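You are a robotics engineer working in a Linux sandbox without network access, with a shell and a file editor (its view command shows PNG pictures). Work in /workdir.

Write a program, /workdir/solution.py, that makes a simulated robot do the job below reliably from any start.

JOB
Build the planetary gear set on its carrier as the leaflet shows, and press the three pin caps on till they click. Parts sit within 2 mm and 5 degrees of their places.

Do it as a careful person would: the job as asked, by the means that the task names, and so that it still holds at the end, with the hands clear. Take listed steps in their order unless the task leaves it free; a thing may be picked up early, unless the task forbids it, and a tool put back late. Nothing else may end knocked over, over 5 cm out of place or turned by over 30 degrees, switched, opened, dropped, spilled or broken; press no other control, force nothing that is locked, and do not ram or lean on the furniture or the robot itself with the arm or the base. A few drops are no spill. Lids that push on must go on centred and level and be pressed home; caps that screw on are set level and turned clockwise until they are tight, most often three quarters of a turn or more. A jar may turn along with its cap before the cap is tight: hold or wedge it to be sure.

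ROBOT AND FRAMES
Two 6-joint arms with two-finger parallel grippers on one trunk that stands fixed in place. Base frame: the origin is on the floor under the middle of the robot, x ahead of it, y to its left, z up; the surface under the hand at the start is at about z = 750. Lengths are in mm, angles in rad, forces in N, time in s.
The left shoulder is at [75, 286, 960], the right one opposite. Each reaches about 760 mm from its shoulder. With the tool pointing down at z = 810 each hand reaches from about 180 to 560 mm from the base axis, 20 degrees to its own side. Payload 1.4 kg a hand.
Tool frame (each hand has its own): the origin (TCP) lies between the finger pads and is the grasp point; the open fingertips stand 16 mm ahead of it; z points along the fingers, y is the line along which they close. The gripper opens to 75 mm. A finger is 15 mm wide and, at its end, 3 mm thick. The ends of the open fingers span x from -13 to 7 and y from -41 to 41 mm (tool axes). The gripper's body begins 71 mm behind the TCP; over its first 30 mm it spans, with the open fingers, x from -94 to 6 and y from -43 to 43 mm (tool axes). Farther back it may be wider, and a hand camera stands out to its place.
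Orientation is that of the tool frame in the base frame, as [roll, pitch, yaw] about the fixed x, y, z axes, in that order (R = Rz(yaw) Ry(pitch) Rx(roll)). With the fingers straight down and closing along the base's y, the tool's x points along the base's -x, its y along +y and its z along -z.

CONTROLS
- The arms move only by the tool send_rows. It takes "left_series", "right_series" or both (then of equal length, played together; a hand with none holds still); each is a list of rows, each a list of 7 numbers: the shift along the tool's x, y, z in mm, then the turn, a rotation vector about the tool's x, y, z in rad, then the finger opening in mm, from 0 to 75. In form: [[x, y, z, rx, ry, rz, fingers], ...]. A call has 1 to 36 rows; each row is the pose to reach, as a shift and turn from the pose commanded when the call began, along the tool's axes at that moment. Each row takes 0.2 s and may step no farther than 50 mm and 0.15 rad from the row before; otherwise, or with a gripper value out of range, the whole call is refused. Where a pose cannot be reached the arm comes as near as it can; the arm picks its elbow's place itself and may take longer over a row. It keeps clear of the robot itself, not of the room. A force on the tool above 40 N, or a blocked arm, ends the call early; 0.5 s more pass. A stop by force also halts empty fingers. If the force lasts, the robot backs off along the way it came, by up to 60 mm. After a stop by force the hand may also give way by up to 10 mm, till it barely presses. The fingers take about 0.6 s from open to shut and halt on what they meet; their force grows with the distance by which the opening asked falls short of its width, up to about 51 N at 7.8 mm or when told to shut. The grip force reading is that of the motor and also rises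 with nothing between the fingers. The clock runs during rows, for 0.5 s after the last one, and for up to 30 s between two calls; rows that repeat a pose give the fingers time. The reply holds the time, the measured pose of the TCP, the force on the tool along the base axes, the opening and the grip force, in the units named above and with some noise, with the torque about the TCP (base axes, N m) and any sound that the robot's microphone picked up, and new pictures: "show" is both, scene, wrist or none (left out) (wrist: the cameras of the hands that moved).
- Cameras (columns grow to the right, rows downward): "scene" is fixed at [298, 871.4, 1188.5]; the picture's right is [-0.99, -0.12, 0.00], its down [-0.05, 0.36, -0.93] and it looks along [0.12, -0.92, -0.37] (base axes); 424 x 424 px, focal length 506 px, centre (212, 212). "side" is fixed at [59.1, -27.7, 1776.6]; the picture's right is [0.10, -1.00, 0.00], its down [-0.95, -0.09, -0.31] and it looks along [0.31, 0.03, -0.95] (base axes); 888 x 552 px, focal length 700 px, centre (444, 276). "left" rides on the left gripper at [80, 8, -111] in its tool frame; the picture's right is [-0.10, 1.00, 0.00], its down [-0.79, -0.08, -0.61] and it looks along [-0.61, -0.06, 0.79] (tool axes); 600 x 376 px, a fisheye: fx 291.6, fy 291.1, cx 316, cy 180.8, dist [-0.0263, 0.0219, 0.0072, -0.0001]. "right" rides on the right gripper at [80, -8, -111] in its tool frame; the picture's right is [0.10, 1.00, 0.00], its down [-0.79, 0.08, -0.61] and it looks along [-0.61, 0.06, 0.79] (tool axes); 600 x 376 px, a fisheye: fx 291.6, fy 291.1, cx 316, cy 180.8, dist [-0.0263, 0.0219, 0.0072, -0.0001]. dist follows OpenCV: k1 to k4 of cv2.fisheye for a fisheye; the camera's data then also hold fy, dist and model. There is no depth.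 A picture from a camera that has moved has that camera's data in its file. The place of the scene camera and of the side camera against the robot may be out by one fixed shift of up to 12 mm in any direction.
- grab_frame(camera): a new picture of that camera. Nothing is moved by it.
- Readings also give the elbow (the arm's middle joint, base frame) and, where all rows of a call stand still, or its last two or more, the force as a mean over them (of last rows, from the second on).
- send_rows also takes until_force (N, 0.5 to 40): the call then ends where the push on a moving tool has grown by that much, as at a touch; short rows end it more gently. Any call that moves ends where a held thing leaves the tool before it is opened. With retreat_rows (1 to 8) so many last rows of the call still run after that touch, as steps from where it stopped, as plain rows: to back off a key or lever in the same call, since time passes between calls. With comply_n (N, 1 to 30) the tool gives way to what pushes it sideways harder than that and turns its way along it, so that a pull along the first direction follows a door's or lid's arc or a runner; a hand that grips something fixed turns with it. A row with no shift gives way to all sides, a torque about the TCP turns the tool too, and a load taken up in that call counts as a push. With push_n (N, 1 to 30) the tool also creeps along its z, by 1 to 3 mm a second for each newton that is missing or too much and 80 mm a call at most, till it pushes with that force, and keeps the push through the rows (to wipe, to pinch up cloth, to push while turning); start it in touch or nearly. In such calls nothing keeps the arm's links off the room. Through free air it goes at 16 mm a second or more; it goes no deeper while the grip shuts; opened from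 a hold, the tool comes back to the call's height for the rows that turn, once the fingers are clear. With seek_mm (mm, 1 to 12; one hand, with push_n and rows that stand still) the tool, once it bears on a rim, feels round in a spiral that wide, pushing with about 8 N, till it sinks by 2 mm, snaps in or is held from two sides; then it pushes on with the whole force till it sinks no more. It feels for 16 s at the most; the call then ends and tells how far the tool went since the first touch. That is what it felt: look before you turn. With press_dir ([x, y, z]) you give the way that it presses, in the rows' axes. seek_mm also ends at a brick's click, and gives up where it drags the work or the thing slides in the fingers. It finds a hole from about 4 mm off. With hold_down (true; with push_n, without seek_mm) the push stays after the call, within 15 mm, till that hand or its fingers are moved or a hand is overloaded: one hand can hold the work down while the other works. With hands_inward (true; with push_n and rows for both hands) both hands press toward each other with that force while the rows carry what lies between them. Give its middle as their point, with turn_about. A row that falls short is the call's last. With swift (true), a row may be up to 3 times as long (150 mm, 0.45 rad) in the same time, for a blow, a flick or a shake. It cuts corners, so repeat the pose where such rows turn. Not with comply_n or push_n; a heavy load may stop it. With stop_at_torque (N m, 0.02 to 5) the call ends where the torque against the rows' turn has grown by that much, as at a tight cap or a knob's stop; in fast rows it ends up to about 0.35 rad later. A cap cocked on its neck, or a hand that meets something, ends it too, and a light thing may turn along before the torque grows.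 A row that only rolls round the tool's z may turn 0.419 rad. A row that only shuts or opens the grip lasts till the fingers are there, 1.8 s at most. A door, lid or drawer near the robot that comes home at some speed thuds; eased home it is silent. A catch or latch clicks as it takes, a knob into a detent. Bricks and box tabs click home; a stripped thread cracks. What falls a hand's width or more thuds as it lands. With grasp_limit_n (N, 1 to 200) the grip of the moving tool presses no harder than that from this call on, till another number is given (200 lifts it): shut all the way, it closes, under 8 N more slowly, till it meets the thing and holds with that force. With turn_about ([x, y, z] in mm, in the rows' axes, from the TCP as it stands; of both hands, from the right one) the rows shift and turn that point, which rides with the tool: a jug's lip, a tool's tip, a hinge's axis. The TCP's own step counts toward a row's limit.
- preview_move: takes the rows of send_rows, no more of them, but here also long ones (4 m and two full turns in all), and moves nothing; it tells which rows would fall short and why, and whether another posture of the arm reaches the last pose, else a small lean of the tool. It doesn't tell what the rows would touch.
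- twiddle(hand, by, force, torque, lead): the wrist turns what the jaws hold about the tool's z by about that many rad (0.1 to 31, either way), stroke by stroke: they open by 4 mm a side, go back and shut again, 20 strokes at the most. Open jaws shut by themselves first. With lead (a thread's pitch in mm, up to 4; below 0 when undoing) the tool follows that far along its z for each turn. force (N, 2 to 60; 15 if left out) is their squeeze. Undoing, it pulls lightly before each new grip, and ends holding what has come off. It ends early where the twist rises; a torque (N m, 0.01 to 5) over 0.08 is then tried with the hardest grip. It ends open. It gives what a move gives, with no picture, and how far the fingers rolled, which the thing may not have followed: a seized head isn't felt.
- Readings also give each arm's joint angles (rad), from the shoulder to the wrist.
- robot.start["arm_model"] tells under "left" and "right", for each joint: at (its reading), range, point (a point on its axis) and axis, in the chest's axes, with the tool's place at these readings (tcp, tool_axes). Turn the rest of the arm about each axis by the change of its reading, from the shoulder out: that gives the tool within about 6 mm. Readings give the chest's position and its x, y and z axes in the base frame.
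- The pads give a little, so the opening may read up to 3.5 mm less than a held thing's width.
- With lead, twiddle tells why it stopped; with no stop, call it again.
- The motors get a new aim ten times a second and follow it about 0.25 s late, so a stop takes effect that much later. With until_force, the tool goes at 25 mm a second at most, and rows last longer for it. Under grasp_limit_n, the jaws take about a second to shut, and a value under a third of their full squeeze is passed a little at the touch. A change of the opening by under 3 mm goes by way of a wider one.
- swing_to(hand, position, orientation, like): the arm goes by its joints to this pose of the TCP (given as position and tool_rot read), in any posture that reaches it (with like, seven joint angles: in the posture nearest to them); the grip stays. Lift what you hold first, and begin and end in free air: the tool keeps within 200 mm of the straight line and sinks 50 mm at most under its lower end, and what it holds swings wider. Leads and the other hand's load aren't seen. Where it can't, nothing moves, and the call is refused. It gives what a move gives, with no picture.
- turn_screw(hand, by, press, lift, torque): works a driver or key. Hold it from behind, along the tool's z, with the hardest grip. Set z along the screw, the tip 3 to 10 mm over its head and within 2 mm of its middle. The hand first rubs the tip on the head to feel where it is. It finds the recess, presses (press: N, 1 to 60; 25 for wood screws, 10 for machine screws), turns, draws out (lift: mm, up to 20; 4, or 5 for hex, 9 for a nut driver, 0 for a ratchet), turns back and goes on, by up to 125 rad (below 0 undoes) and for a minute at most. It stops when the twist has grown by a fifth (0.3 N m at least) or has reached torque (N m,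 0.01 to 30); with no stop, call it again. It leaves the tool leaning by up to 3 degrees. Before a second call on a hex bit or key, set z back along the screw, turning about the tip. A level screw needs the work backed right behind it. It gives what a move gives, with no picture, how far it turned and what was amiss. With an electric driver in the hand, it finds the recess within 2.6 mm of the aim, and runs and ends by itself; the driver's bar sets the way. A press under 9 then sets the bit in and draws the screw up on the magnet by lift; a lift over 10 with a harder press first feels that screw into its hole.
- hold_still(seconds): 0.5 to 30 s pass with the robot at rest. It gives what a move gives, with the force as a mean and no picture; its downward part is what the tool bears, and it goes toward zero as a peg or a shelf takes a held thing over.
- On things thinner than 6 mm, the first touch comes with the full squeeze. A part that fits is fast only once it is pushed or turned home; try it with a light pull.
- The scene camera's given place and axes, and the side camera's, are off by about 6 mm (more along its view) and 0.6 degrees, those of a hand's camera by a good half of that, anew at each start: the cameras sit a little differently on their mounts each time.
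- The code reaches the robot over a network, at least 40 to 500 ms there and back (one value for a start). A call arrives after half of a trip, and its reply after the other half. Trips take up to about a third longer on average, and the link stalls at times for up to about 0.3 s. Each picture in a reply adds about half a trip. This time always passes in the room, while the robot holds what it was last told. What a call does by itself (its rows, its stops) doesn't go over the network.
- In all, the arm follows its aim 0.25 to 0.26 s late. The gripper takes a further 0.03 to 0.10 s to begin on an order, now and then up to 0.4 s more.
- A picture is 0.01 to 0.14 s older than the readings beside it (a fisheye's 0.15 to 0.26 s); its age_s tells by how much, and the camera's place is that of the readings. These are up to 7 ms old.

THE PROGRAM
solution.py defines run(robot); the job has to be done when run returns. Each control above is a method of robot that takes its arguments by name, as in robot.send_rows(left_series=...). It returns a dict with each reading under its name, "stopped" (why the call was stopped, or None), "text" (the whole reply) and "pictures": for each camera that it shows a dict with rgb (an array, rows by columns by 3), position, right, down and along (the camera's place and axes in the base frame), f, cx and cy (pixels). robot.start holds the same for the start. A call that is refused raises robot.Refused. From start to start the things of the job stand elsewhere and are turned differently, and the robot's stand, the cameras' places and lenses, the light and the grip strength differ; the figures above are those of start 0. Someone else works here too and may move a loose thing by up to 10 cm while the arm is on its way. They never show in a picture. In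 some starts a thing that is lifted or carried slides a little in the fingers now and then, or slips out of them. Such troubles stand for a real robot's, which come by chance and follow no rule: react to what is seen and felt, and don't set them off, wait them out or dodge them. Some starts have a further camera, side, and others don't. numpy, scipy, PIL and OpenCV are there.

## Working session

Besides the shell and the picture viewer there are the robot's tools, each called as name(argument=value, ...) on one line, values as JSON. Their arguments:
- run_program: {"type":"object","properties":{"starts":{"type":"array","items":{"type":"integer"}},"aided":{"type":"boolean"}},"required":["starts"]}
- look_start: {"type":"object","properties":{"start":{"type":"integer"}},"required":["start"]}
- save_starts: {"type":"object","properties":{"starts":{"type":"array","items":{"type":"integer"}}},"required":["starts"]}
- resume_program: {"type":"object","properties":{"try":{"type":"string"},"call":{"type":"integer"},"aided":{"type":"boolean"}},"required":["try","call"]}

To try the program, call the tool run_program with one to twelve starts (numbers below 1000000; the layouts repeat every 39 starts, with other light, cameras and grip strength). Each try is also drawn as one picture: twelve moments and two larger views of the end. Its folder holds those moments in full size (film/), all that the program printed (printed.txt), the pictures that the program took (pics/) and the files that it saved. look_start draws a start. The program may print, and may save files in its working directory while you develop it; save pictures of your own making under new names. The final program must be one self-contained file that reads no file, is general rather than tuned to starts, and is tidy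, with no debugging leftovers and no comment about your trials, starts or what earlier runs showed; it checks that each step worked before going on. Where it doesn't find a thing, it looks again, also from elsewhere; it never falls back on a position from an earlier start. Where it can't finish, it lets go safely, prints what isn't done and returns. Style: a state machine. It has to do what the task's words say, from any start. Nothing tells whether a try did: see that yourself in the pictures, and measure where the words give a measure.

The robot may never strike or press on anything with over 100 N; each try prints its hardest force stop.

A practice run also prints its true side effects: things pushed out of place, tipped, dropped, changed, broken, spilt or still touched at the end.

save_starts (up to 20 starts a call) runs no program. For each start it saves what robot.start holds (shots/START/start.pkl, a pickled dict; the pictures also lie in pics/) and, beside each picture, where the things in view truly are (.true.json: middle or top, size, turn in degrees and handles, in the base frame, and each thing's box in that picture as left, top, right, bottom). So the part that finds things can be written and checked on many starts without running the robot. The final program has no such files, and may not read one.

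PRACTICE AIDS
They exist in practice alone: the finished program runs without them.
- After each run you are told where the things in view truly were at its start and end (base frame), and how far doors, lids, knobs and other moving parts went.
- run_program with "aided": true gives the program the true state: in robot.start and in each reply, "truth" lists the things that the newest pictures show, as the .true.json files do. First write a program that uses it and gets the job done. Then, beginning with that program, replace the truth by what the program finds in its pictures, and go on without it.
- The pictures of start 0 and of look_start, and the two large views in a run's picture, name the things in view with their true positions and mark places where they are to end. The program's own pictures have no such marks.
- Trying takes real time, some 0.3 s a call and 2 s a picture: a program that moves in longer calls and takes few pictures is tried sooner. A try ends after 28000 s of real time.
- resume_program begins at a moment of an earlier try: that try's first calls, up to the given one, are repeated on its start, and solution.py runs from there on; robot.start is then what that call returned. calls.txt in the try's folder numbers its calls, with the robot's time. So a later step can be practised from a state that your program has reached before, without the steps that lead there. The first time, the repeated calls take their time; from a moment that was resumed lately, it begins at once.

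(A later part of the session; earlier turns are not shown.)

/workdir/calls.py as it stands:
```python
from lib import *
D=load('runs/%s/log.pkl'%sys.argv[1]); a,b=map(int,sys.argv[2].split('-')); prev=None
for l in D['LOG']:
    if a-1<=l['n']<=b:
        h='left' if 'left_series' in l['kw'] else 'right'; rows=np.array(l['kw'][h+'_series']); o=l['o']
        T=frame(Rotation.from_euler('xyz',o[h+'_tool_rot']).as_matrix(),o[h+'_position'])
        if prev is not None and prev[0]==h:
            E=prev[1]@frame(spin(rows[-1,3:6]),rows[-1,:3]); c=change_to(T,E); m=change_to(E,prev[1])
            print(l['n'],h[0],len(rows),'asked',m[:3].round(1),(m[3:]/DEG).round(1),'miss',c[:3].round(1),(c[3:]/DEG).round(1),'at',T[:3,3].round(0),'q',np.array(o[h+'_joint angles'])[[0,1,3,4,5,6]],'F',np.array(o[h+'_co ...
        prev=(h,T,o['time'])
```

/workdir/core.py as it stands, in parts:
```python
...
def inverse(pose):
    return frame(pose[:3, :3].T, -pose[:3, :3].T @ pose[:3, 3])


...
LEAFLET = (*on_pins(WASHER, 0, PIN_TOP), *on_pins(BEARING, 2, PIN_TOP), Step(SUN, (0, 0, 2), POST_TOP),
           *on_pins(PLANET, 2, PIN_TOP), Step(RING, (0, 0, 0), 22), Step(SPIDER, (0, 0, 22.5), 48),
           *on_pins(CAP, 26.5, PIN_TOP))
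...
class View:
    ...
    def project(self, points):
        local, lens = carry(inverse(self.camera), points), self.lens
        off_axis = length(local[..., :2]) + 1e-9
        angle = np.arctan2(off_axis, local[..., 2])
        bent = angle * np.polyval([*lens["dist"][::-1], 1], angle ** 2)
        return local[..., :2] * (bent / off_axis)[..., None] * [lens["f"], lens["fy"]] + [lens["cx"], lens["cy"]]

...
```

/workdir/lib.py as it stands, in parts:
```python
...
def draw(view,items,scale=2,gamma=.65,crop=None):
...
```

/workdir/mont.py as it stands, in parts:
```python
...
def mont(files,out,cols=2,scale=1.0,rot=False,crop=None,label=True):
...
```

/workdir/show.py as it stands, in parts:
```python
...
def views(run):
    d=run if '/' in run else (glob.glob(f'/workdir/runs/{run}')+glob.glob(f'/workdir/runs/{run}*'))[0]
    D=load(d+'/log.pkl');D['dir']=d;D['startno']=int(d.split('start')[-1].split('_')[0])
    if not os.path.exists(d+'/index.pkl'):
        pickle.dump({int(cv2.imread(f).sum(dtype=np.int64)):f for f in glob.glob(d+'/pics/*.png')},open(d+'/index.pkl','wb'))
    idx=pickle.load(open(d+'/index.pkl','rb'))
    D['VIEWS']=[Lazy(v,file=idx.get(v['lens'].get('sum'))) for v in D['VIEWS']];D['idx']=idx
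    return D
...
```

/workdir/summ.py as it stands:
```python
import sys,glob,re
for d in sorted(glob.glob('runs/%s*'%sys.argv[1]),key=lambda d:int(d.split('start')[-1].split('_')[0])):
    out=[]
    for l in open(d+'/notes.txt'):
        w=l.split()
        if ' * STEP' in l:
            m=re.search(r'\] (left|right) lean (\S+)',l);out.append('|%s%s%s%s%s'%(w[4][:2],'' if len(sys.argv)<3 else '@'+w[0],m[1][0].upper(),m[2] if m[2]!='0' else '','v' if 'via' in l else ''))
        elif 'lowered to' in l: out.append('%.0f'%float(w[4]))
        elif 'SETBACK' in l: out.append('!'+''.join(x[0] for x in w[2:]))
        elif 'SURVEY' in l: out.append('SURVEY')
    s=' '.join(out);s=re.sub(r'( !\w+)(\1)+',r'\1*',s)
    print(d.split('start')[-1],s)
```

```bash
cd /workdir; python3 summ.py 022 n; grep -v STATE runs/022_start225/notes.txt | cut -c1-170 | head -90
```

```text
225 |ri@564L10 -2 |sp@658L10 0 |ca@687L30 1 |ca@723R20v |ca@746L10 -0 |ca@776L20 -0
564 inspected ring [559.86 241.01 750.  ] 4.0 [0. 0. 0.] 1
564 * STEP 10 ring [559.86 241.01 750.  ] left lean 10 pick 350 put 300 cost 0.7 
566 pregrasp ring [ 1.16 -0.99  0.53] 0.83 0.90
567 descend [ 4.68 -0.59 33.27] [-0.9  -0.65 -0.24] lead [-4.68  0.59 -9.29] lag 3.2 [-0.2 -0.1  0.4]
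568 descend [ 3.48 -0.89 26.07] [-0.9  -0.65 -0.24] lead [-1.04  0.27  0.  ] lag 0.0 [-1.8  0.4  0.6]
569 descend [ 2.08 -0.49 16.57] [-0.35 -0.45 -0.02] lead [-0.62  0.15  0.  ] lag 0.0 [ 3.4 -1.4  0. ]
570 descend [-1.12  0.01  8.67] [0.12 0.34 0.04] lead [ 0.34 -0.    0.  ] lag 0.0 [ 0.1 -0.5  0.6]
571 descend [1.18 0.81 4.77] [ 0.03 -0.22  0.22] lead [-1.18 -0.81 -3.1 ] lag 3.1 [ 1.1 -0.2 -1.5]
572 descend [ 0.88  0.01 -0.33] [ 0.03 -0.22  0.16] lead [-0.26 -0.    0.  ] lag 0.0 [0.4 0.1 0.5]
573 gripped 10.9 [ 0.87 -0.01 -0.43] held [-3.03 52.   21.73]
574 gauge [ 2.19 -0.27 -0.31] [ 0.19 -0.04 -0.04] 0.63 0.76
579 held -0.1:0.74 -0.6:0.86 -3.9:0.30 -6.8:0.07 [-0.32  0.04] [-0.57 -0.92  0.03]
579 carrier [1.46 0.45 1.3 ] [-0.27  0.21  0.13] 0.49 0.40
580 held -0.1:0.70 -0.6:0.80 -3.7:0.27 -6.3:0.07 [-0.29  0.04] [-0.54 -0.95  0.02]
580 carrier [-0.06 -0.01  0.03] [-0.06  0.11 -0.04] 0.47 0.40
581 descend [-7.01  0.92 26.2 ] [0.54 1.65 0.21] lead [ 7.01 -0.92  9.02] lag 6.0 [-2.4  1.6 -2.4]
582 descend [-6.71 -0.28 23.5 ] [0.59 1.35 0.15] lead [-1.15  2.6  -8.5 ] lag 8.3 [-1.3  0.5  3.4]
583 descend [-6.31 -0.08 22.4 ] [0.5  1.16 0.17] lead [ -1.68   2.46 -10.11] lag 10.0 [-6.3  3.4  4. ]
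583 *   blocked at 19.4 [-6.38 -0.28]
584 rock [-0.81 -0.18 19.1 ] [ 0.67 -0.12 -0.57] lead [-6.63  2.45 -6.95] [-3.9  1.5  2.1]
585 descend [-0.61 -0.38 18.6 ] [ 0.78 -0.31 -0.41] lead [ -8.09   3.03 -10.82] lag 10.9 [-0.7 -0.2  3.7]
585 *   blocked at 15.6 [-0.7 -0.6]
586 rock [-2.61 -0.28  2.8 ] [-0.14  0.91 -0.94] lead [-5.35  2.7   5.45] [-0.9  1.4 -2.8]
587 descend [-1.01 -0.68  1.8 ] [ 0.18  0.37 -0.47] lead [1.01 0.68 3.66] lag 1.8 [ 1.1 -1.1  1.3]
588 descend [-0.91 -0.38  1.2 ] [ 0.12  0.02 -0.36] lead [0.91 0.38 1.76] lag 3.7 [0.1 0.5 0.2]
589 descend [-1.01 -0.48  0.7 ] [ 0.13  0.22 -0.28] lead [-3.92  2.1  -5.68] lag 5.7 [-1.1  1.2  1.2]
589 *   lowered to -2.3 [-0.99 -0.46 -2.28] [-1.1  1.2  1.2]
594 carrier [-0.74 -0.11 -0.82] [ 0.24  0.3  -0.05] 0.45 0.38
594 seated? ring base 0.45 -0.8:0.70 0.89
596 carrier [-0.21  0.75  0.2 ] [0.08 0.08 0.09] 0.41 0.47
596 ring off [-1.88 -0.45] 0.84 0.41 [ 0.29 -0.96  0.  ]
598 carrier [-0.69 -0.68  0.09] [ 0.15  0.74 -0.23] 0.48 0.48
598 ring off [-1.36 -0.23] 0.89 0.46 [-0.96 -0.27  0.  ]
598 * RING [-1.42 -0.3   0.  ]
600 carrier [-0.56 -0.5   0.02] [-0.28  0.62  0.19] 0.39 0.47
601 descend [-0.13  0.21 27.99] [ 0.28 -0.18 -0.05] lead [ 0.04 -0.06  0.  ] lag 0.0 [-4.6  2.8  0.3]
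602 descend [ 0.57 -0.69 22.09] [ 0.28 -0.18  0.12] lead [-0.17  0.21 -1.1 ] lag 1.1 [ 2.1 -0.6  0.3]
603 descend [ 0.07 -0.29 14.19] [-0.04 -0.1   0.3 ] lead [-0.02  0.09  0.  ] lag 0.0 [-2.4  1.3  0.6]
604 descend [-1.13  0.21  7.49] [-0.08  0.2  -0.16] lead [ 0.34 -0.06  0.  ] lag 0.0 [-1.5  1.1 -1. ]
605 descend [ 0.77 -0.89  0.79] [-0.18  0.14 -0.16] lead [-0.23  0.27  0.  ] lag 0.0 [-0.5  0.9  0.8]
606 carrier [1.2  1.33 0.14] [0.09 0.35 0.13] 0.41 0.40
606 ring off [-1.05 -0.45] 0.73 0.38 [-0.58 -0.81  0.  ]
608 carrier [-0.28 -0.39  0.18] [-0.29 -0.01 -0.16] 0.46 0.41
608 ring off [-1.17 -0.45] 0.87 0.36 [-0.59 -0.81  0.  ]
610 carrier [-0.26 -0.28 -0.01] [-0.02  0.04 -0.09] 0.47 0.41
610 ring off [-1.74 -0.26] 0.84 0.39 [-0.58 -0.81  0.  ]
612 carrier [ 0.16  0.21 -0.07] [ 0.09 -0.02  0.25] 0.49 0.41
612 ring off [-0.9  -0.59] 0.85 0.42 [-0.58 -0.81  0.  ]
614 carrier [ 0.34  0.39 -0.15] [-0.05 -0.09 -0.14] 0.49 0.40
614 ring off [-0.82 -0.55] 0.81 0.40 [-0.59 -0.81  0.  ]
616 carrier [-0.02  0.31 -0.03] [0.19 0.05 0.09] 0.51 0.41
616 ring off [-0.75 -0.54] 0.82 0.44 [-0.59 -0.81  0.  ]
618 carrier [0.21 0.07 0.05] [ 0.08 -0.09  0.02] 0.49 0.41
618 ring off [-0.71 -0.49] 0.87 0.41 [-0.59 -0.81  0.  ]
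625 carrier [0.89 0.55 0.25] [-0.08 -0.06  0.1 ] 0.53 0.47
625 ring off [-0.51 -1.23] 0.89 0.43 [ 0.27 -0.96  0.  ]
627 carrier [-0.07 -0.75  0.57] [-0.24  0.31 -0.05] 0.50 0.48
627 ring off [ 0.63 -0.65] 0.85 0.44 [-0.96 -0.27  0.  ]
627 * RING [ 0.51 -0.91  0.  ]
629 carrier [-0.   -0.96  0.43] [-0.16  0.42 -0.17] 0.50 0.47
630 descend [-0.29 -0.72 28.78] [-0.2  -0.38 -0.18] lead [ 0.09  0.22 -1.96] lag 2.0 [-3.6  2.3 -0.6]
631 descend [ 1.61 -0.52 21.68] [-0.04 -0.09  0.13] lead [-0.48  0.16  0.  ] lag 0.0 [ 0.7 -0.5  0.7]
632 descend [-2.39  2.18 11.88] [0.31 0.45 0.07] lead [ 0.72 -0.65  0.  ] lag 0.0 [-1.6  0.4  0.3]
633 descend [ 0.71 -1.42  4.98] [ 0.1 -0.  -0.1] lead [-0.21  0.43  0.  ] lag 0.0 [ 3.9 -2.7  0.2]
634 descend [-0.79  0.58 -0.72] [ 0.15  0.15 -0.01] lead [ 0.24 -0.17  0.  ] lag 0.0 [-1.2  0.2  0.8]
635 carrier [0.55 1.19 0.27] [-0.07  0.13  0.38] 0.51 0.40
635 ring off [-0.8 -0.4] 0.76 0.43 [-0.59 -0.81  0.  ]
637 carrier [-0.03 -0.03  0.  ] [-0.18  0.11 -0.09] 0.47 0.41
637 ring off [-1.3 -0.6] 0.84 0.39 [-0.59 -0.81  0.  ]
639 carrier [ 0.14  0.86 -0.28] [-0.09  0.11  0.18] 0.45 0.40
639 ring off [-1.37 -0.52] 0.87 0.39 [-0.59 -0.81  0.  ]
641 carrier [ 0.24 -0.02  0.06] [0.02 0.02 0.1 ] 0.48 0.41
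641 ring off [-1.38 -0.57] 0.85 0.38 [-0.59 -0.81  0.  ]
643 carrier [0.02 0.04 0.02] [0.09 0.06 0.09] 0.44 0.40
643 ring off [-1.85 -0.22] 0.87 0.44 [-0.59 -0.81  0.  ]
645 carrier [ 0.01  0.08 -0.03] [ 0.02  0.03 -0.11] 0.48 0.40
645 ring off [-1.48 -0.53] 0.87 0.37 [-0.6 -0.8  0. ]
647 carrier [-0.01  0.36 -0.19] [-0.01  0.04 -0.02] 0.50 0.40
647 ring off [-1.81 -0.2 ] 0.85 0.44 [-0.59 -0.8   0.  ]
654 carrier [0.06 0.64 0.07] [-0.25  0.02  0.09] 0.46 0.47
654 ring off [-1.49 -0.71] 0.85 0.44 [ 0.26 -0.97  0.  ]
656 carrier [-0.76 -1.08  0.21] [-0.11  1.08  0.13] 0.54 0.48
656 ring off [-0.7  -0.22] 0.91 0.46 [-0.97 -0.26  0.  ]
656 * RING [-0.76 -0.47  0.  ]
658 inspected spider [358.99 199.4  750.  ] 4.0 [0. 0. 0.] 1
658 * STEP 11 spider [358.99 199.4  750.  ] left lean 10 pick 10 put 292 cost 2.2 
660 pregrasp spider [ 0.29  0.74 -0.21] 0.75 1.00
661 descend [ 0.09 -0.81 21.77] [-0.39  0.04 -0.11] lead [-0.03  0.24  0.  ] lag 0.0 [-0.2  0.   0.8]
662 descend [ 1.09 -0.61 14.37] [-0.48 -0.1  -0.02] lead [-0.33  0.18  0.  ] lag 0.0 [ 0.4 -0.7  0.6]
663 descend [-1.31  1.69  6.77] [0.07 0.01 0.08] lead [ 0.39 -0.51  0.  ] lag 0.0 [0.1 0.3 0.3]
```

```bash
cd /workdir && python3 calls.py 022_start225 605-622 | cut -c1-175; cat > sag.py <<'EOF'
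from show import *
import collections
R=collections.defaultdict(list)
for d in sorted(glob.glob('runs/021*')):
    V=views('/workdir/'+d)['VIEWS'];prev=''
    for v in V:
        if v['tag'].startswith('held') and prev.startswith('gauge') and len(v['items'])>1:
            (k,hp,_),(shape,pose,s)=v['items'];st=[s for s in LEAFLET if s.kind is k][0]
            rel=inverse(pose)@hp
            R[k.name].append((rel[2,3]-st.entry-19,np.degrees(np.arccos(rel[2,2]))))
        prev=v['tag']
for k,r in R.items(): r=np.array(r);print(k,np.percentile(r[:,0],[0,10,50,90,100]),np.percentile(r[:,1],[50,100]))
EOF
python3 sag.py
```

```text
605 l 12 asked [ 0.8 -0.1 -7. ] [ 0.1 -0.1  0.1] miss [ 1.1 -1.   0.3] [-0.2  0.1 -0.1] at [447.  36. 804.] q [ 0.6   0.9   1.22  0.85  1.46 -0.42] F [-0.5  0.9  0.8] w 22.1 d
606 l 1 asked [0. 0. 0.] [0. 0. 0.] miss [0. 0. 0.] [0. 0. 0.] at [447.  36. 804.] q [ 0.6   0.9   1.22  0.85  1.46 -0.42] F [-0.8  0.5 -0.4] w 22.1 dt 0.9
607 l 2 asked [0. 0. 0.] [0. 0. 0.] miss [1.4 1.  0.1] [ 0.3 -0.4  0.2] at [448.  36. 804.] q [ 0.6   0.9   1.22  0.85  1.47 -0.42] F [0.1 0.4 1.3] w 10.5 dt 1.6
608 l 1 asked [0. 0. 0.] [0. 0. 0.] miss [0. 0. 0.] [0. 0. 0.] at [448.  36. 804.] q [ 0.6   0.9   1.22  0.85  1.47 -0.42] F [-0.6 -0.2  1.6] w 10.5 dt 0.9
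609 l 12 asked [1.2 0.2 0. ] [0. 0. 0.] miss [-1.6 -0.4 -0.3] [-0.  -0.2  0. ] at [448.  36. 803.] q [ 0.6   0.9   1.23  0.84  1.47 -0.42] F [-1.3  1.3  0.1] w 10.5 dt 3.4
610 l 1 asked [0. 0. 0.] [0. 0. 0.] miss [0.1 0.  0.1] [0. 0. 0.] at [448.  36. 803.] q [ 0.6   0.9   1.23  0.84  1.47 -0.42] F [-1.8  1.3  0.1] w 10.5 dt 0.9
611 l 12 asked [1.7 0.1 0. ] [0. 0. 0.] miss [-1.1  0.4  0.5] [0.2 0.3 0.1] at [448.  37. 804.] q [ 0.6   0.9   1.21  0.86  1.47 -0.42] F [ 0.3 -0.1  1.4] w 10.5 dt 3.4
612 l 1 asked [0. 0. 0.] [0. 0. 0.] miss [-0.1 -0.1 -0.2] [0. 0. 0.] at [448.  37. 804.] q [ 0.6   0.9   1.21  0.86  1.47 -0.42] F [-2.9  0.4  1.5] w 10.5 dt 0.9
613 l 12 asked [1.  0.4 0. ] [0. 0. 0.] miss [-0.6  0.  -0.1] [0.  0.1 0. ] at [449.  37. 804.] q [ 0.6   0.9   1.21  0.86  1.47 -0.42] F [-2.1  0.5  1.2] w 10.5 dt 3.4
614 l 1 asked [0. 0. 0.] [0. 0. 0.] miss [0.  0.  0.1] [0. 0. 0.] at [449.  37. 804.] q [ 0.6   0.9   1.21  0.86  1.47 -0.42] F [-2.   0.7  1.3] w 10.5 dt 0.9
615 l 12 asked [1.  0.3 0. ] [0. 0. 0.] miss [-0.8 -0.1  0.1] [ 0.1  0.1 -0.1] at [449.  37. 804.] q [ 0.6   0.91  1.2   0.87  1.47 -0.42] F [-1.2  0.   1. ] w 10.5 dt 3.4
616 l 1 asked [0. 0. 0.] [0. 0. 0.] miss [0. 0. 0.] [0. 0. 0.] at [449.  37. 804.] q [ 0.6   0.91  1.2   0.87  1.47 -0.42] F [-1.6  0.5  0.9] w 10.5 dt 0.9
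617 l 12 asked [0.9 0.3 0. ] [0. 0. 0.] miss [-0.7 -0.1 -0. ] [0. 0. 0.] at [449.  38. 804.] q [ 0.6   0.91  1.2   0.87  1.47 -0.42] F [-0.3 -0.2  1.2] w 10.5 dt 3.4
618 l 1 asked [0. 0. 0.] [0. 0. 0.] miss [ 0.  -0.2  0.1] [0. 0. 0.] at [449.  37. 804.] q [ 0.6   0.91  1.2   0.87  1.47 -0.42] F [-2.6  0.7 -0.1] w 10.5 dt 0.9
619 l 12 asked [0.9 0.3 0. ] [0. 0. 0.] miss [-0.4 -0.3  0.2] [ 0.   0.2 -0. ] at [450.  37. 804.] q [ 0.6   0.91  1.19  0.87  1.47 -0.43] F [-1.  -1.   1.2] w 10.5 dt 3.4
620 l 2 asked [0. 0. 0.] [0. 0. 0.] miss [ 0.6  0.6 -1.4] [-0.1  0.1 -0.3] at [450.  38. 803.] q [ 0.59  0.92  1.19  0.87  1.47 -0.43] F [-1.9  0.5  0.3] w 22.4 dt 1.1
621 l 12 asked [ 0.1 -0.1 20. ] [0. 0. 0.] miss [ 1.4  1.3 -5.9] [ 0.1  0.2 -0.1] at [452.  39. 817.] q [ 0.59  0.9   1.15  0.93  1.47 -0.44] F [-0.1  0.1 -0.8] w 22.4 dt 3.1
622 l 3 asked [ 0.2 -0.2 20. ] [0. 0. 0.] miss [-0.3  0.4 -0.7] [ 0.   0.2 -0. ] at [452.  39. 836.] q [ 0.59  0.89  1.11  0.99  1.47 -0.44] F [0.1 0.  0.1] w 22.4 dt 1.3
washer [-6.66 -4.1  -0.28  2.3   4.37] [0.76 1.8 ]
bearing [-8.18 -2.3   0.96  3.81  7.04] [0.57 2.31]
sun [-8.5  -7.52 -3.76 -1.49  0.73] [0.48 1.1 ]
planet [-11.03  -5.98  -1.91   2.34   5.98] [0.93 2.76]
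ring [-17.16 -16.17 -11.38  -8.28  -5.61] [1.22 1.68]
spider [-2.83 -1.14 -0.42  0.61  0.7 ] [0.89 1.15]
cap [-11.79  -1.35   1.3    2.61   4.35] [0.82 2.29]
```

```bash
cd /workdir && python3 calls.py 022_start225 634-651 | cut -c1-175; cat > rv.py <<'EOF'
from show import *
V=views('/workdir/runs/022_start225')['VIEWS'];ims=[]
for v in V:
    if v['tag']=='ring off' and v['n'] in (606,608,618,598):
        view=v['view'];u=view.project(v['items'][0][1][:3,3]).astype(int)
        im=draw(view,v['items'],3,crop=(150,20,450,270) if v['n']==598 else (290,20,590,270));cv2.putText(im,str(v['n']),(3,14),0,.5,(0,255,255));ims.append(im)
mont(ims,'v/a.png',cols=2)
EOF
OMP_NUM_THREADS=1 timeout 500 python3 rv.py
```

```text
634 l 12 asked [-0.5  1.  -5. ] [-0.1  0.   0.1] miss [-1.   1.  -0.7] [0.1 0.2 0. ] at [447.  36. 802.] q [ 0.6   0.9   1.22  0.85  1.47 -0.43] F [-1.2  0.2  0.8] w 22.4 dt 3
635 l 1 asked [0. 0. 0.] [0. 0. 0.] miss [0.1 0.  0.1] [0. 0. 0.] at [448.  36. 802.] q [ 0.6   0.9   1.22  0.85  1.47 -0.43] F [-1.2  0.  -0.6] w 22.4 dt 0.9
636 l 2 asked [0. 0. 0.] [0. 0. 0.] miss [0.7 0.4 0. ] [ 0.1 -0.2 -0. ] at [448.  36. 802.] q [ 0.6   0.9   1.22  0.85  1.48 -0.43] F [-0.4  0.4  0.5] w 10.5 dt 1.6
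637 l 1 asked [0. 0. 0.] [0. 0. 0.] miss [0. 0. 0.] [0.  0.  0.2] at [448.  36. 802.] q [ 0.6   0.9   1.22  0.85  1.48 -0.43] F [-0.1 -0.3 -0.5] w 10.5 dt 0.9
638 l 12 asked [-0.   0.9  0. ] [0. 0. 0.] miss [ 0.6  0.4 -0.1] [-0.1 -0.1  0.1] at [449.  38. 802.] q [ 0.6   0.9   1.22  0.85  1.48 -0.43] F [-2.6  0.3  0.2] w 10.5 dt 3.4
639 l 1 asked [0. 0. 0.] [0. 0. 0.] miss [-0.2 -0.4  0.2] [-0.   0.  -0.1] at [449.  37. 802.] q [ 0.6   0.9   1.22  0.85  1.48 -0.43] F [ 0.1 -0.6  0.1] w 10.5 dt 0.9
640 l 12 asked [0.  0.8 0. ] [0. 0. 0.] miss [-0.1 -0.3 -0. ] [-0.  -0.1 -0.1] at [448.  38. 802.] q [ 0.6   0.9   1.23  0.84  1.48 -0.43] F [-0.1 -0.8 -0.1] w 10.5 dt 3.5
641 l 1 asked [0. 0. 0.] [0. 0. 0.] miss [0. 0. 0.] [0. 0. 0.] at [448.  38. 802.] q [ 0.6   0.9   1.23  0.84  1.48 -0.43] F [ 0.1 -0.3  0. ] w 10.5 dt 0.9
642 l 12 asked [0.1 0.9 0. ] [0. 0. 0.] miss [-0.4 -0.8 -0.1] [ 0.  -0.  -0.1] at [448.  38. 802.] q [ 0.6   0.9   1.23  0.84  1.47 -0.43] F [-2.   0.7  0.3] w 10.5 dt 3.4
643 l 1 asked [0. 0. 0.] [0. 0. 0.] miss [0.1 0.  0.1] [-0.1 -0.1  0. ] at [448.  38. 802.] q [ 0.6   0.9   1.23  0.84  1.47 -0.43] F [ 0.5 -0.6  0.5] w 10.5 dt 0.9
644 l 12 asked [0.4 0.6 0. ] [0. 0. 0.] miss [-0.4 -0.4  0.1] [0. 0. 0.] at [448.  38. 802.] q [ 0.6   0.9   1.23  0.84  1.47 -0.43] F [-0.2 -1.5 -0.8] w 10.5 dt 3.5
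645 l 1 asked [0. 0. 0.] [0. 0. 0.] miss [ 0.   0.  -0.1] [0. 0. 0.] at [448.  38. 802.] q [ 0.6   0.9   1.23  0.84  1.47 -0.43] F [ 0.2 -0.2 -0.1] w 10.5 dt 0.8
646 l 12 asked [0.1 0.8 0. ] [0. 0. 0.] miss [-0.1 -0.6 -0. ] [0. 0. 0.] at [448.  38. 802.] q [ 0.6   0.9   1.23  0.84  1.47 -0.43] F [ 0.6 -0.3 -0.1] w 10.5 dt 3.4
647 l 1 asked [0. 0. 0.] [0. 0. 0.] miss [0. 0. 0.] [0. 0. 0.] at [448.  38. 802.] q [ 0.6   0.9   1.23  0.84  1.47 -0.43] F [ 0.1 -2.2  0.1] w 10.5 dt 0.9
648 l 12 asked [0.4 0.6 0. ] [0. 0. 0.] miss [-0.6 -0.5 -0.1] [-0.1 -0.1 -0.2] at [448.  38. 802.] q [ 0.6   0.89  1.24  0.84  1.47 -0.44] F [ 0.2 -2.   0.3] w 10.5 dt 3.4
649 l 2 asked [0. 0. 0.] [0. 0. 0.] miss [0.1 1.  0.5] [-0.   0.3  0. ] at [448.  40. 803.] q [ 0.59  0.89  1.23  0.84  1.47 -0.44] F [ 0.9 -0.7 -0.6] w 22.4 dt 1.3
650 l 12 asked [-0.1  0.1 20. ] [0. 0. 0.] miss [ 0.2  3.7 -4.8] [0.3 0.5 0.3] at [448.  43. 818.] q [ 0.59  0.88  1.2   0.9   1.47 -0.44] F [ 2.2 -2.1 -0.9] w 22.4 dt 3.1
651 l 3 asked [ 0.1 -0.1 20. ] [0. 0. 0.] miss [-0.1 -0.5 -0.5] [ 0.1  0.1 -0.1] at [448.  43. 838.] q [ 0.59  0.85  1.16  0.96  1.47 -0.44] F [-3.9  3.4 -0.3] w 22.4 dt 1.3
```

View /workdir/v/a.png

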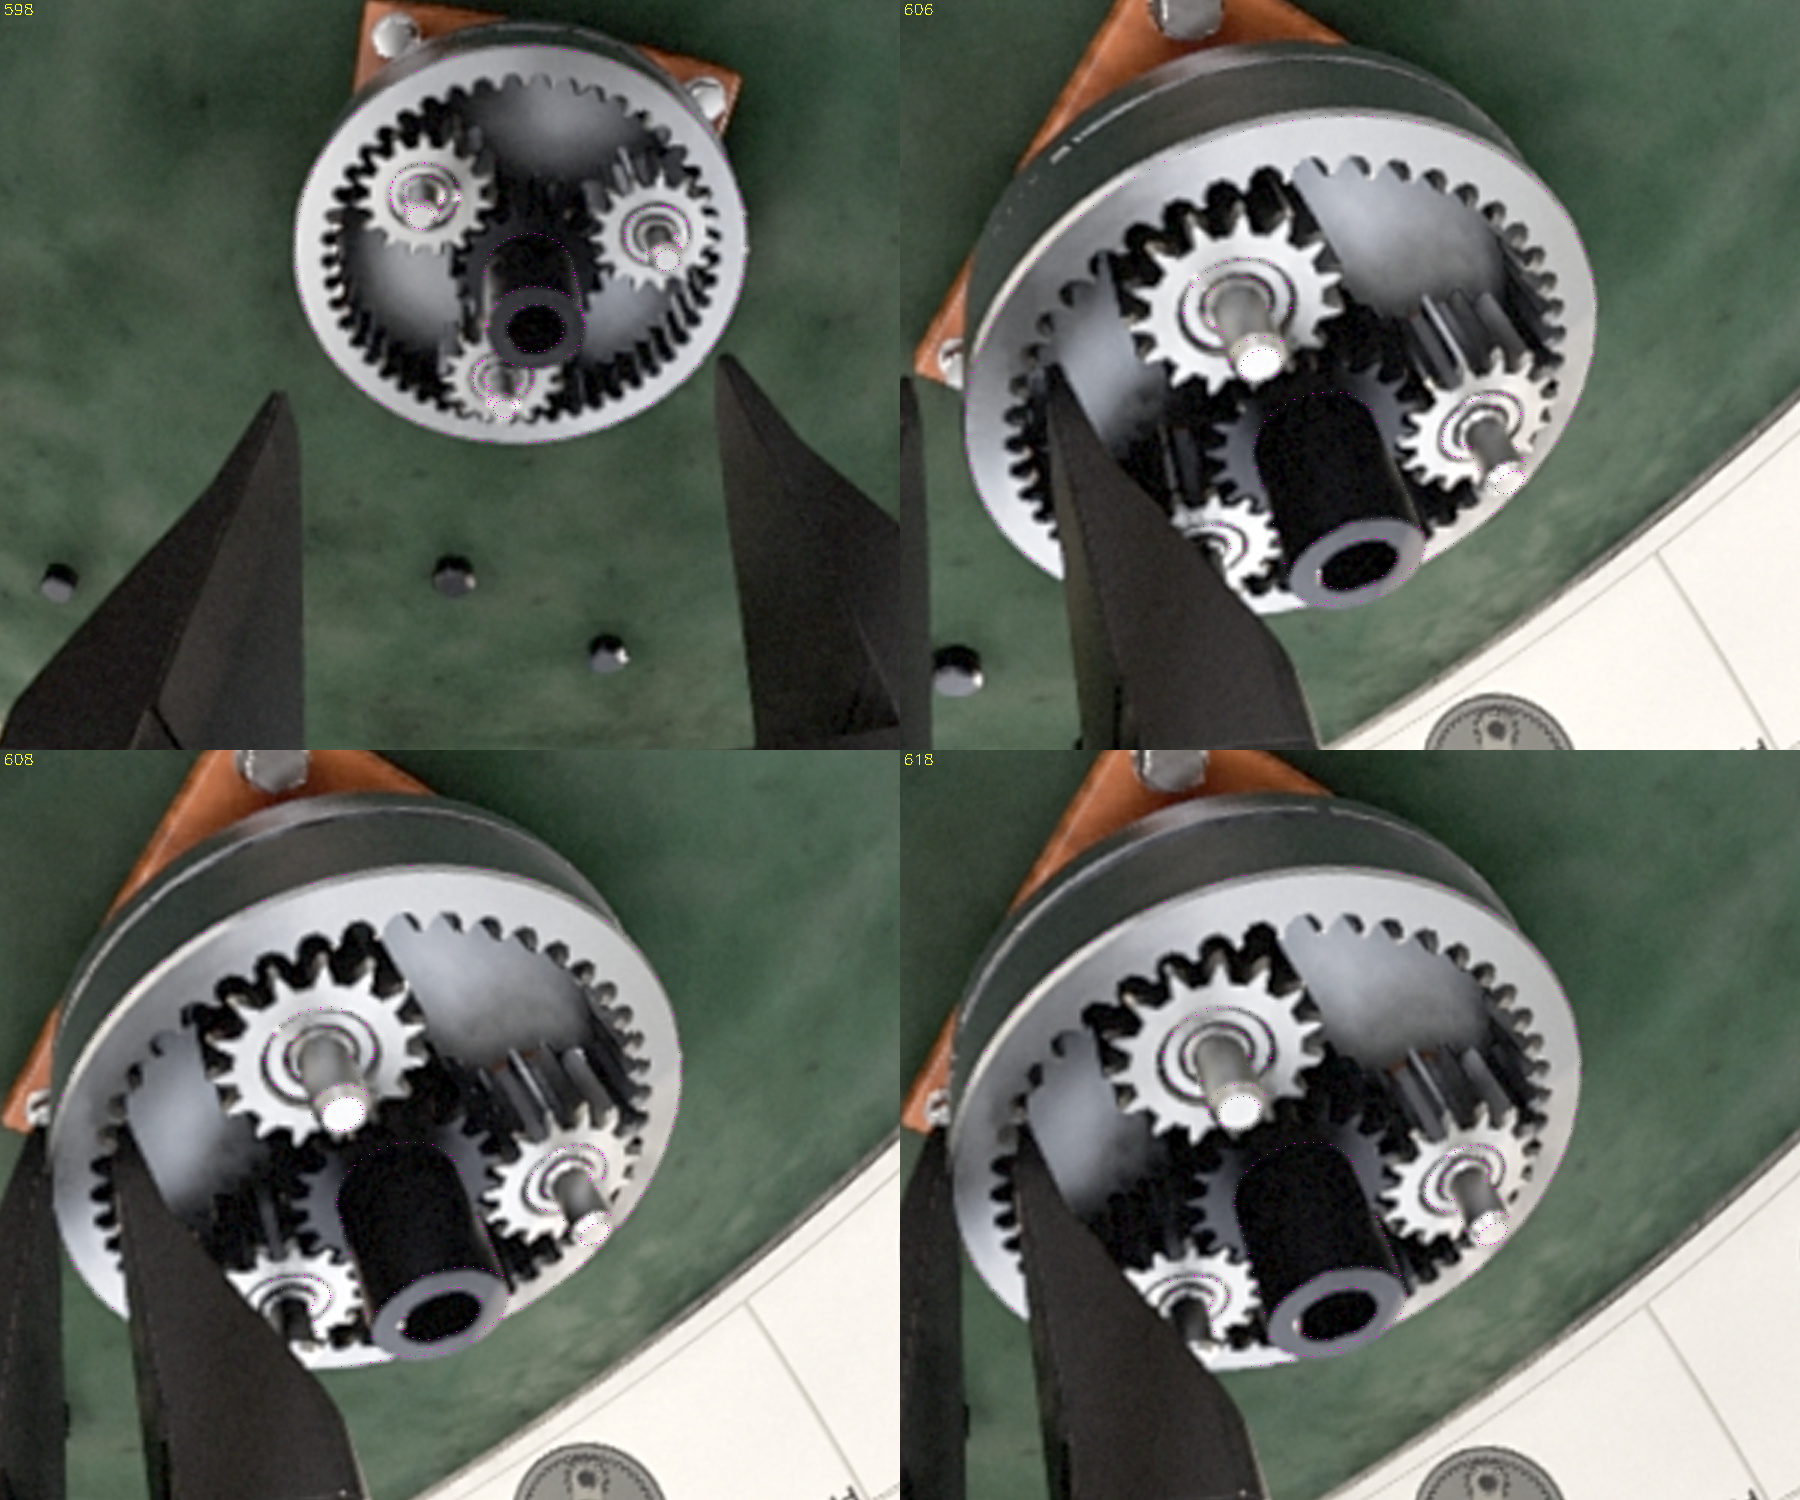

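```bash
cd /workdir && wc -l src/* dev_run.py build.sh && cat build.sh dev_run.py src/debug.py
```

```text
  161 src/10_base.py
  159 src/20_shapes.py
  329 src/30_view.py
  187 src/40_world.py
  211 src/50_arm.py
  158 src/55_scout.py
  130 src/60_plan.py
  240 src/70_handle.py
  211 src/80_job.py
   51 src/debug.py
   15 dev_run.py
    5 build.sh
 1857 total
#!/bin/bash
# build.sh [experiment.py]
cd /workdir; cat src/[0-9]*.py > core.py
if [ -n "$1" ]; then cat core.py src/debug.py "$@" > solution.py; else cp core.py solution.py; fi
python3 -c "import ast;ast.parse(open('/workdir/solution.py').read())"
CK = None
def checkpoint(job, state):
    note('STATE', state.__name__)
    if state.__name__ in ('choose', 'place', 'centre'): dump((job, state.__name__), 'ck_%d.pkl' % job.robot.n)
def resumed(job): return getattr(job, job.resume) if hasattr(job, 'resume') else None
def run(robot):
    robot = Spy(robot); t = time.time()
    try:
        if CK:
            job, job.resume = load(CK, robot); robot.n = int(CK.split('_')[-1][:-4])
        else:
            job = Job(robot)
        job.run()
    finally:
        save(start=dict(robot.start, pictures={k: bare(v) for k, v in robot.start['pictures'].items()}), world=job.world); print('left to do', len(job.steps), 'real %.0f' % (time.time() - t))


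# ---- development hooks
import pickle, time, io, os
LOG = []
np.set_printoptions(precision=2, suppress=True, linewidth=170)
def bare(lens): return {k: v for k, v in lens.items() if k != 'rgb'}
class Spy:
    def __init__(s, r): s.r = r; s.start = r.start; s.Refused = r.Refused; s.n = 0
    def __getattr__(s, name):
        f = getattr(s.r, name)
        def call(**kw):
            o = f(**kw); s.n += 1
            for pic in o.get('pictures', {}).values(): pic['sum'] = int(pic['rgb'].sum(dtype=np.int64))
            LOG.append(dict(name=name, kw=kw, o=dict(o, pictures={k: bare(v) for k, v in o.get('pictures', {}).items()}), n=s.n, t=time.time()))
            extra = [l for l in o.get('text', '').split('\n') if not l.startswith(('time:', 'left_', 'right_', 'chest', 'left joints', 'right joints')) and l.strip()]
            if extra: note('   ', {k: v for k, v in kw.items() if 'series' not in k}, ' | '.join(extra)[:200])
            return o
        return call
def _names():
    g = globals(); d = {id(v): k for k, v in g.items() if isinstance(v, (type, Kind)) and k[0] != '_' and getattr(v, '__module__', __name__) == __name__}
    d.update({id(s): ('step', i) for i, s in enumerate(LEAFLET)}); return d
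def dump(obj, path):
    names = _names()
    class P(pickle.Pickler):
        def persistent_id(s, o):
            if isinstance(o, Spy): return 'ROBOT'
            return names.get(id(o))
    with open(path, 'wb') as f: P(f, 2).dump(obj)
def load(path, robot=None):
    class U(pickle.Unpickler):
        def persistent_load(s, k):
            if k == 'ROBOT': return robot
            if isinstance(k, tuple): return LEAFLET[k[1]]
            return globals()[k]
    return U(open(path, 'rb')).load()
VIEWS = []
def keep(tag, view, *items):
    """Remember a view with the shapes fitted in it."""
    VIEWS.append(dict(tag=tag, lens=bare(view.lens), tool=view.tool.copy(), mount=view.mount, opening=view.opening, items=list(items), n=LOG[-1]['n'] if LOG else 0))
def save(**kw): dump(dict(LOG=LOG, VIEWS=VIEWS, **kw), 'log.pkl')
NOTES = []
def note(*a, show=False):
    t = ' '.join(str(x) for x in a); t = '%d %s' % (LOG[-1]['n'] if LOG else 0, t)
    with open('notes.txt', 'a') as f: f.write(t + '\n')
    if show: print(t)
def say(*a): note('*', *a)
CK = None
def checkpoint(job, state):
    note('STATE', state.__name__)
    if state.__name__ in ('choose', 'place'): dump((job, state.__name__), 'ck_%d.pkl' % job.robot.n)
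```

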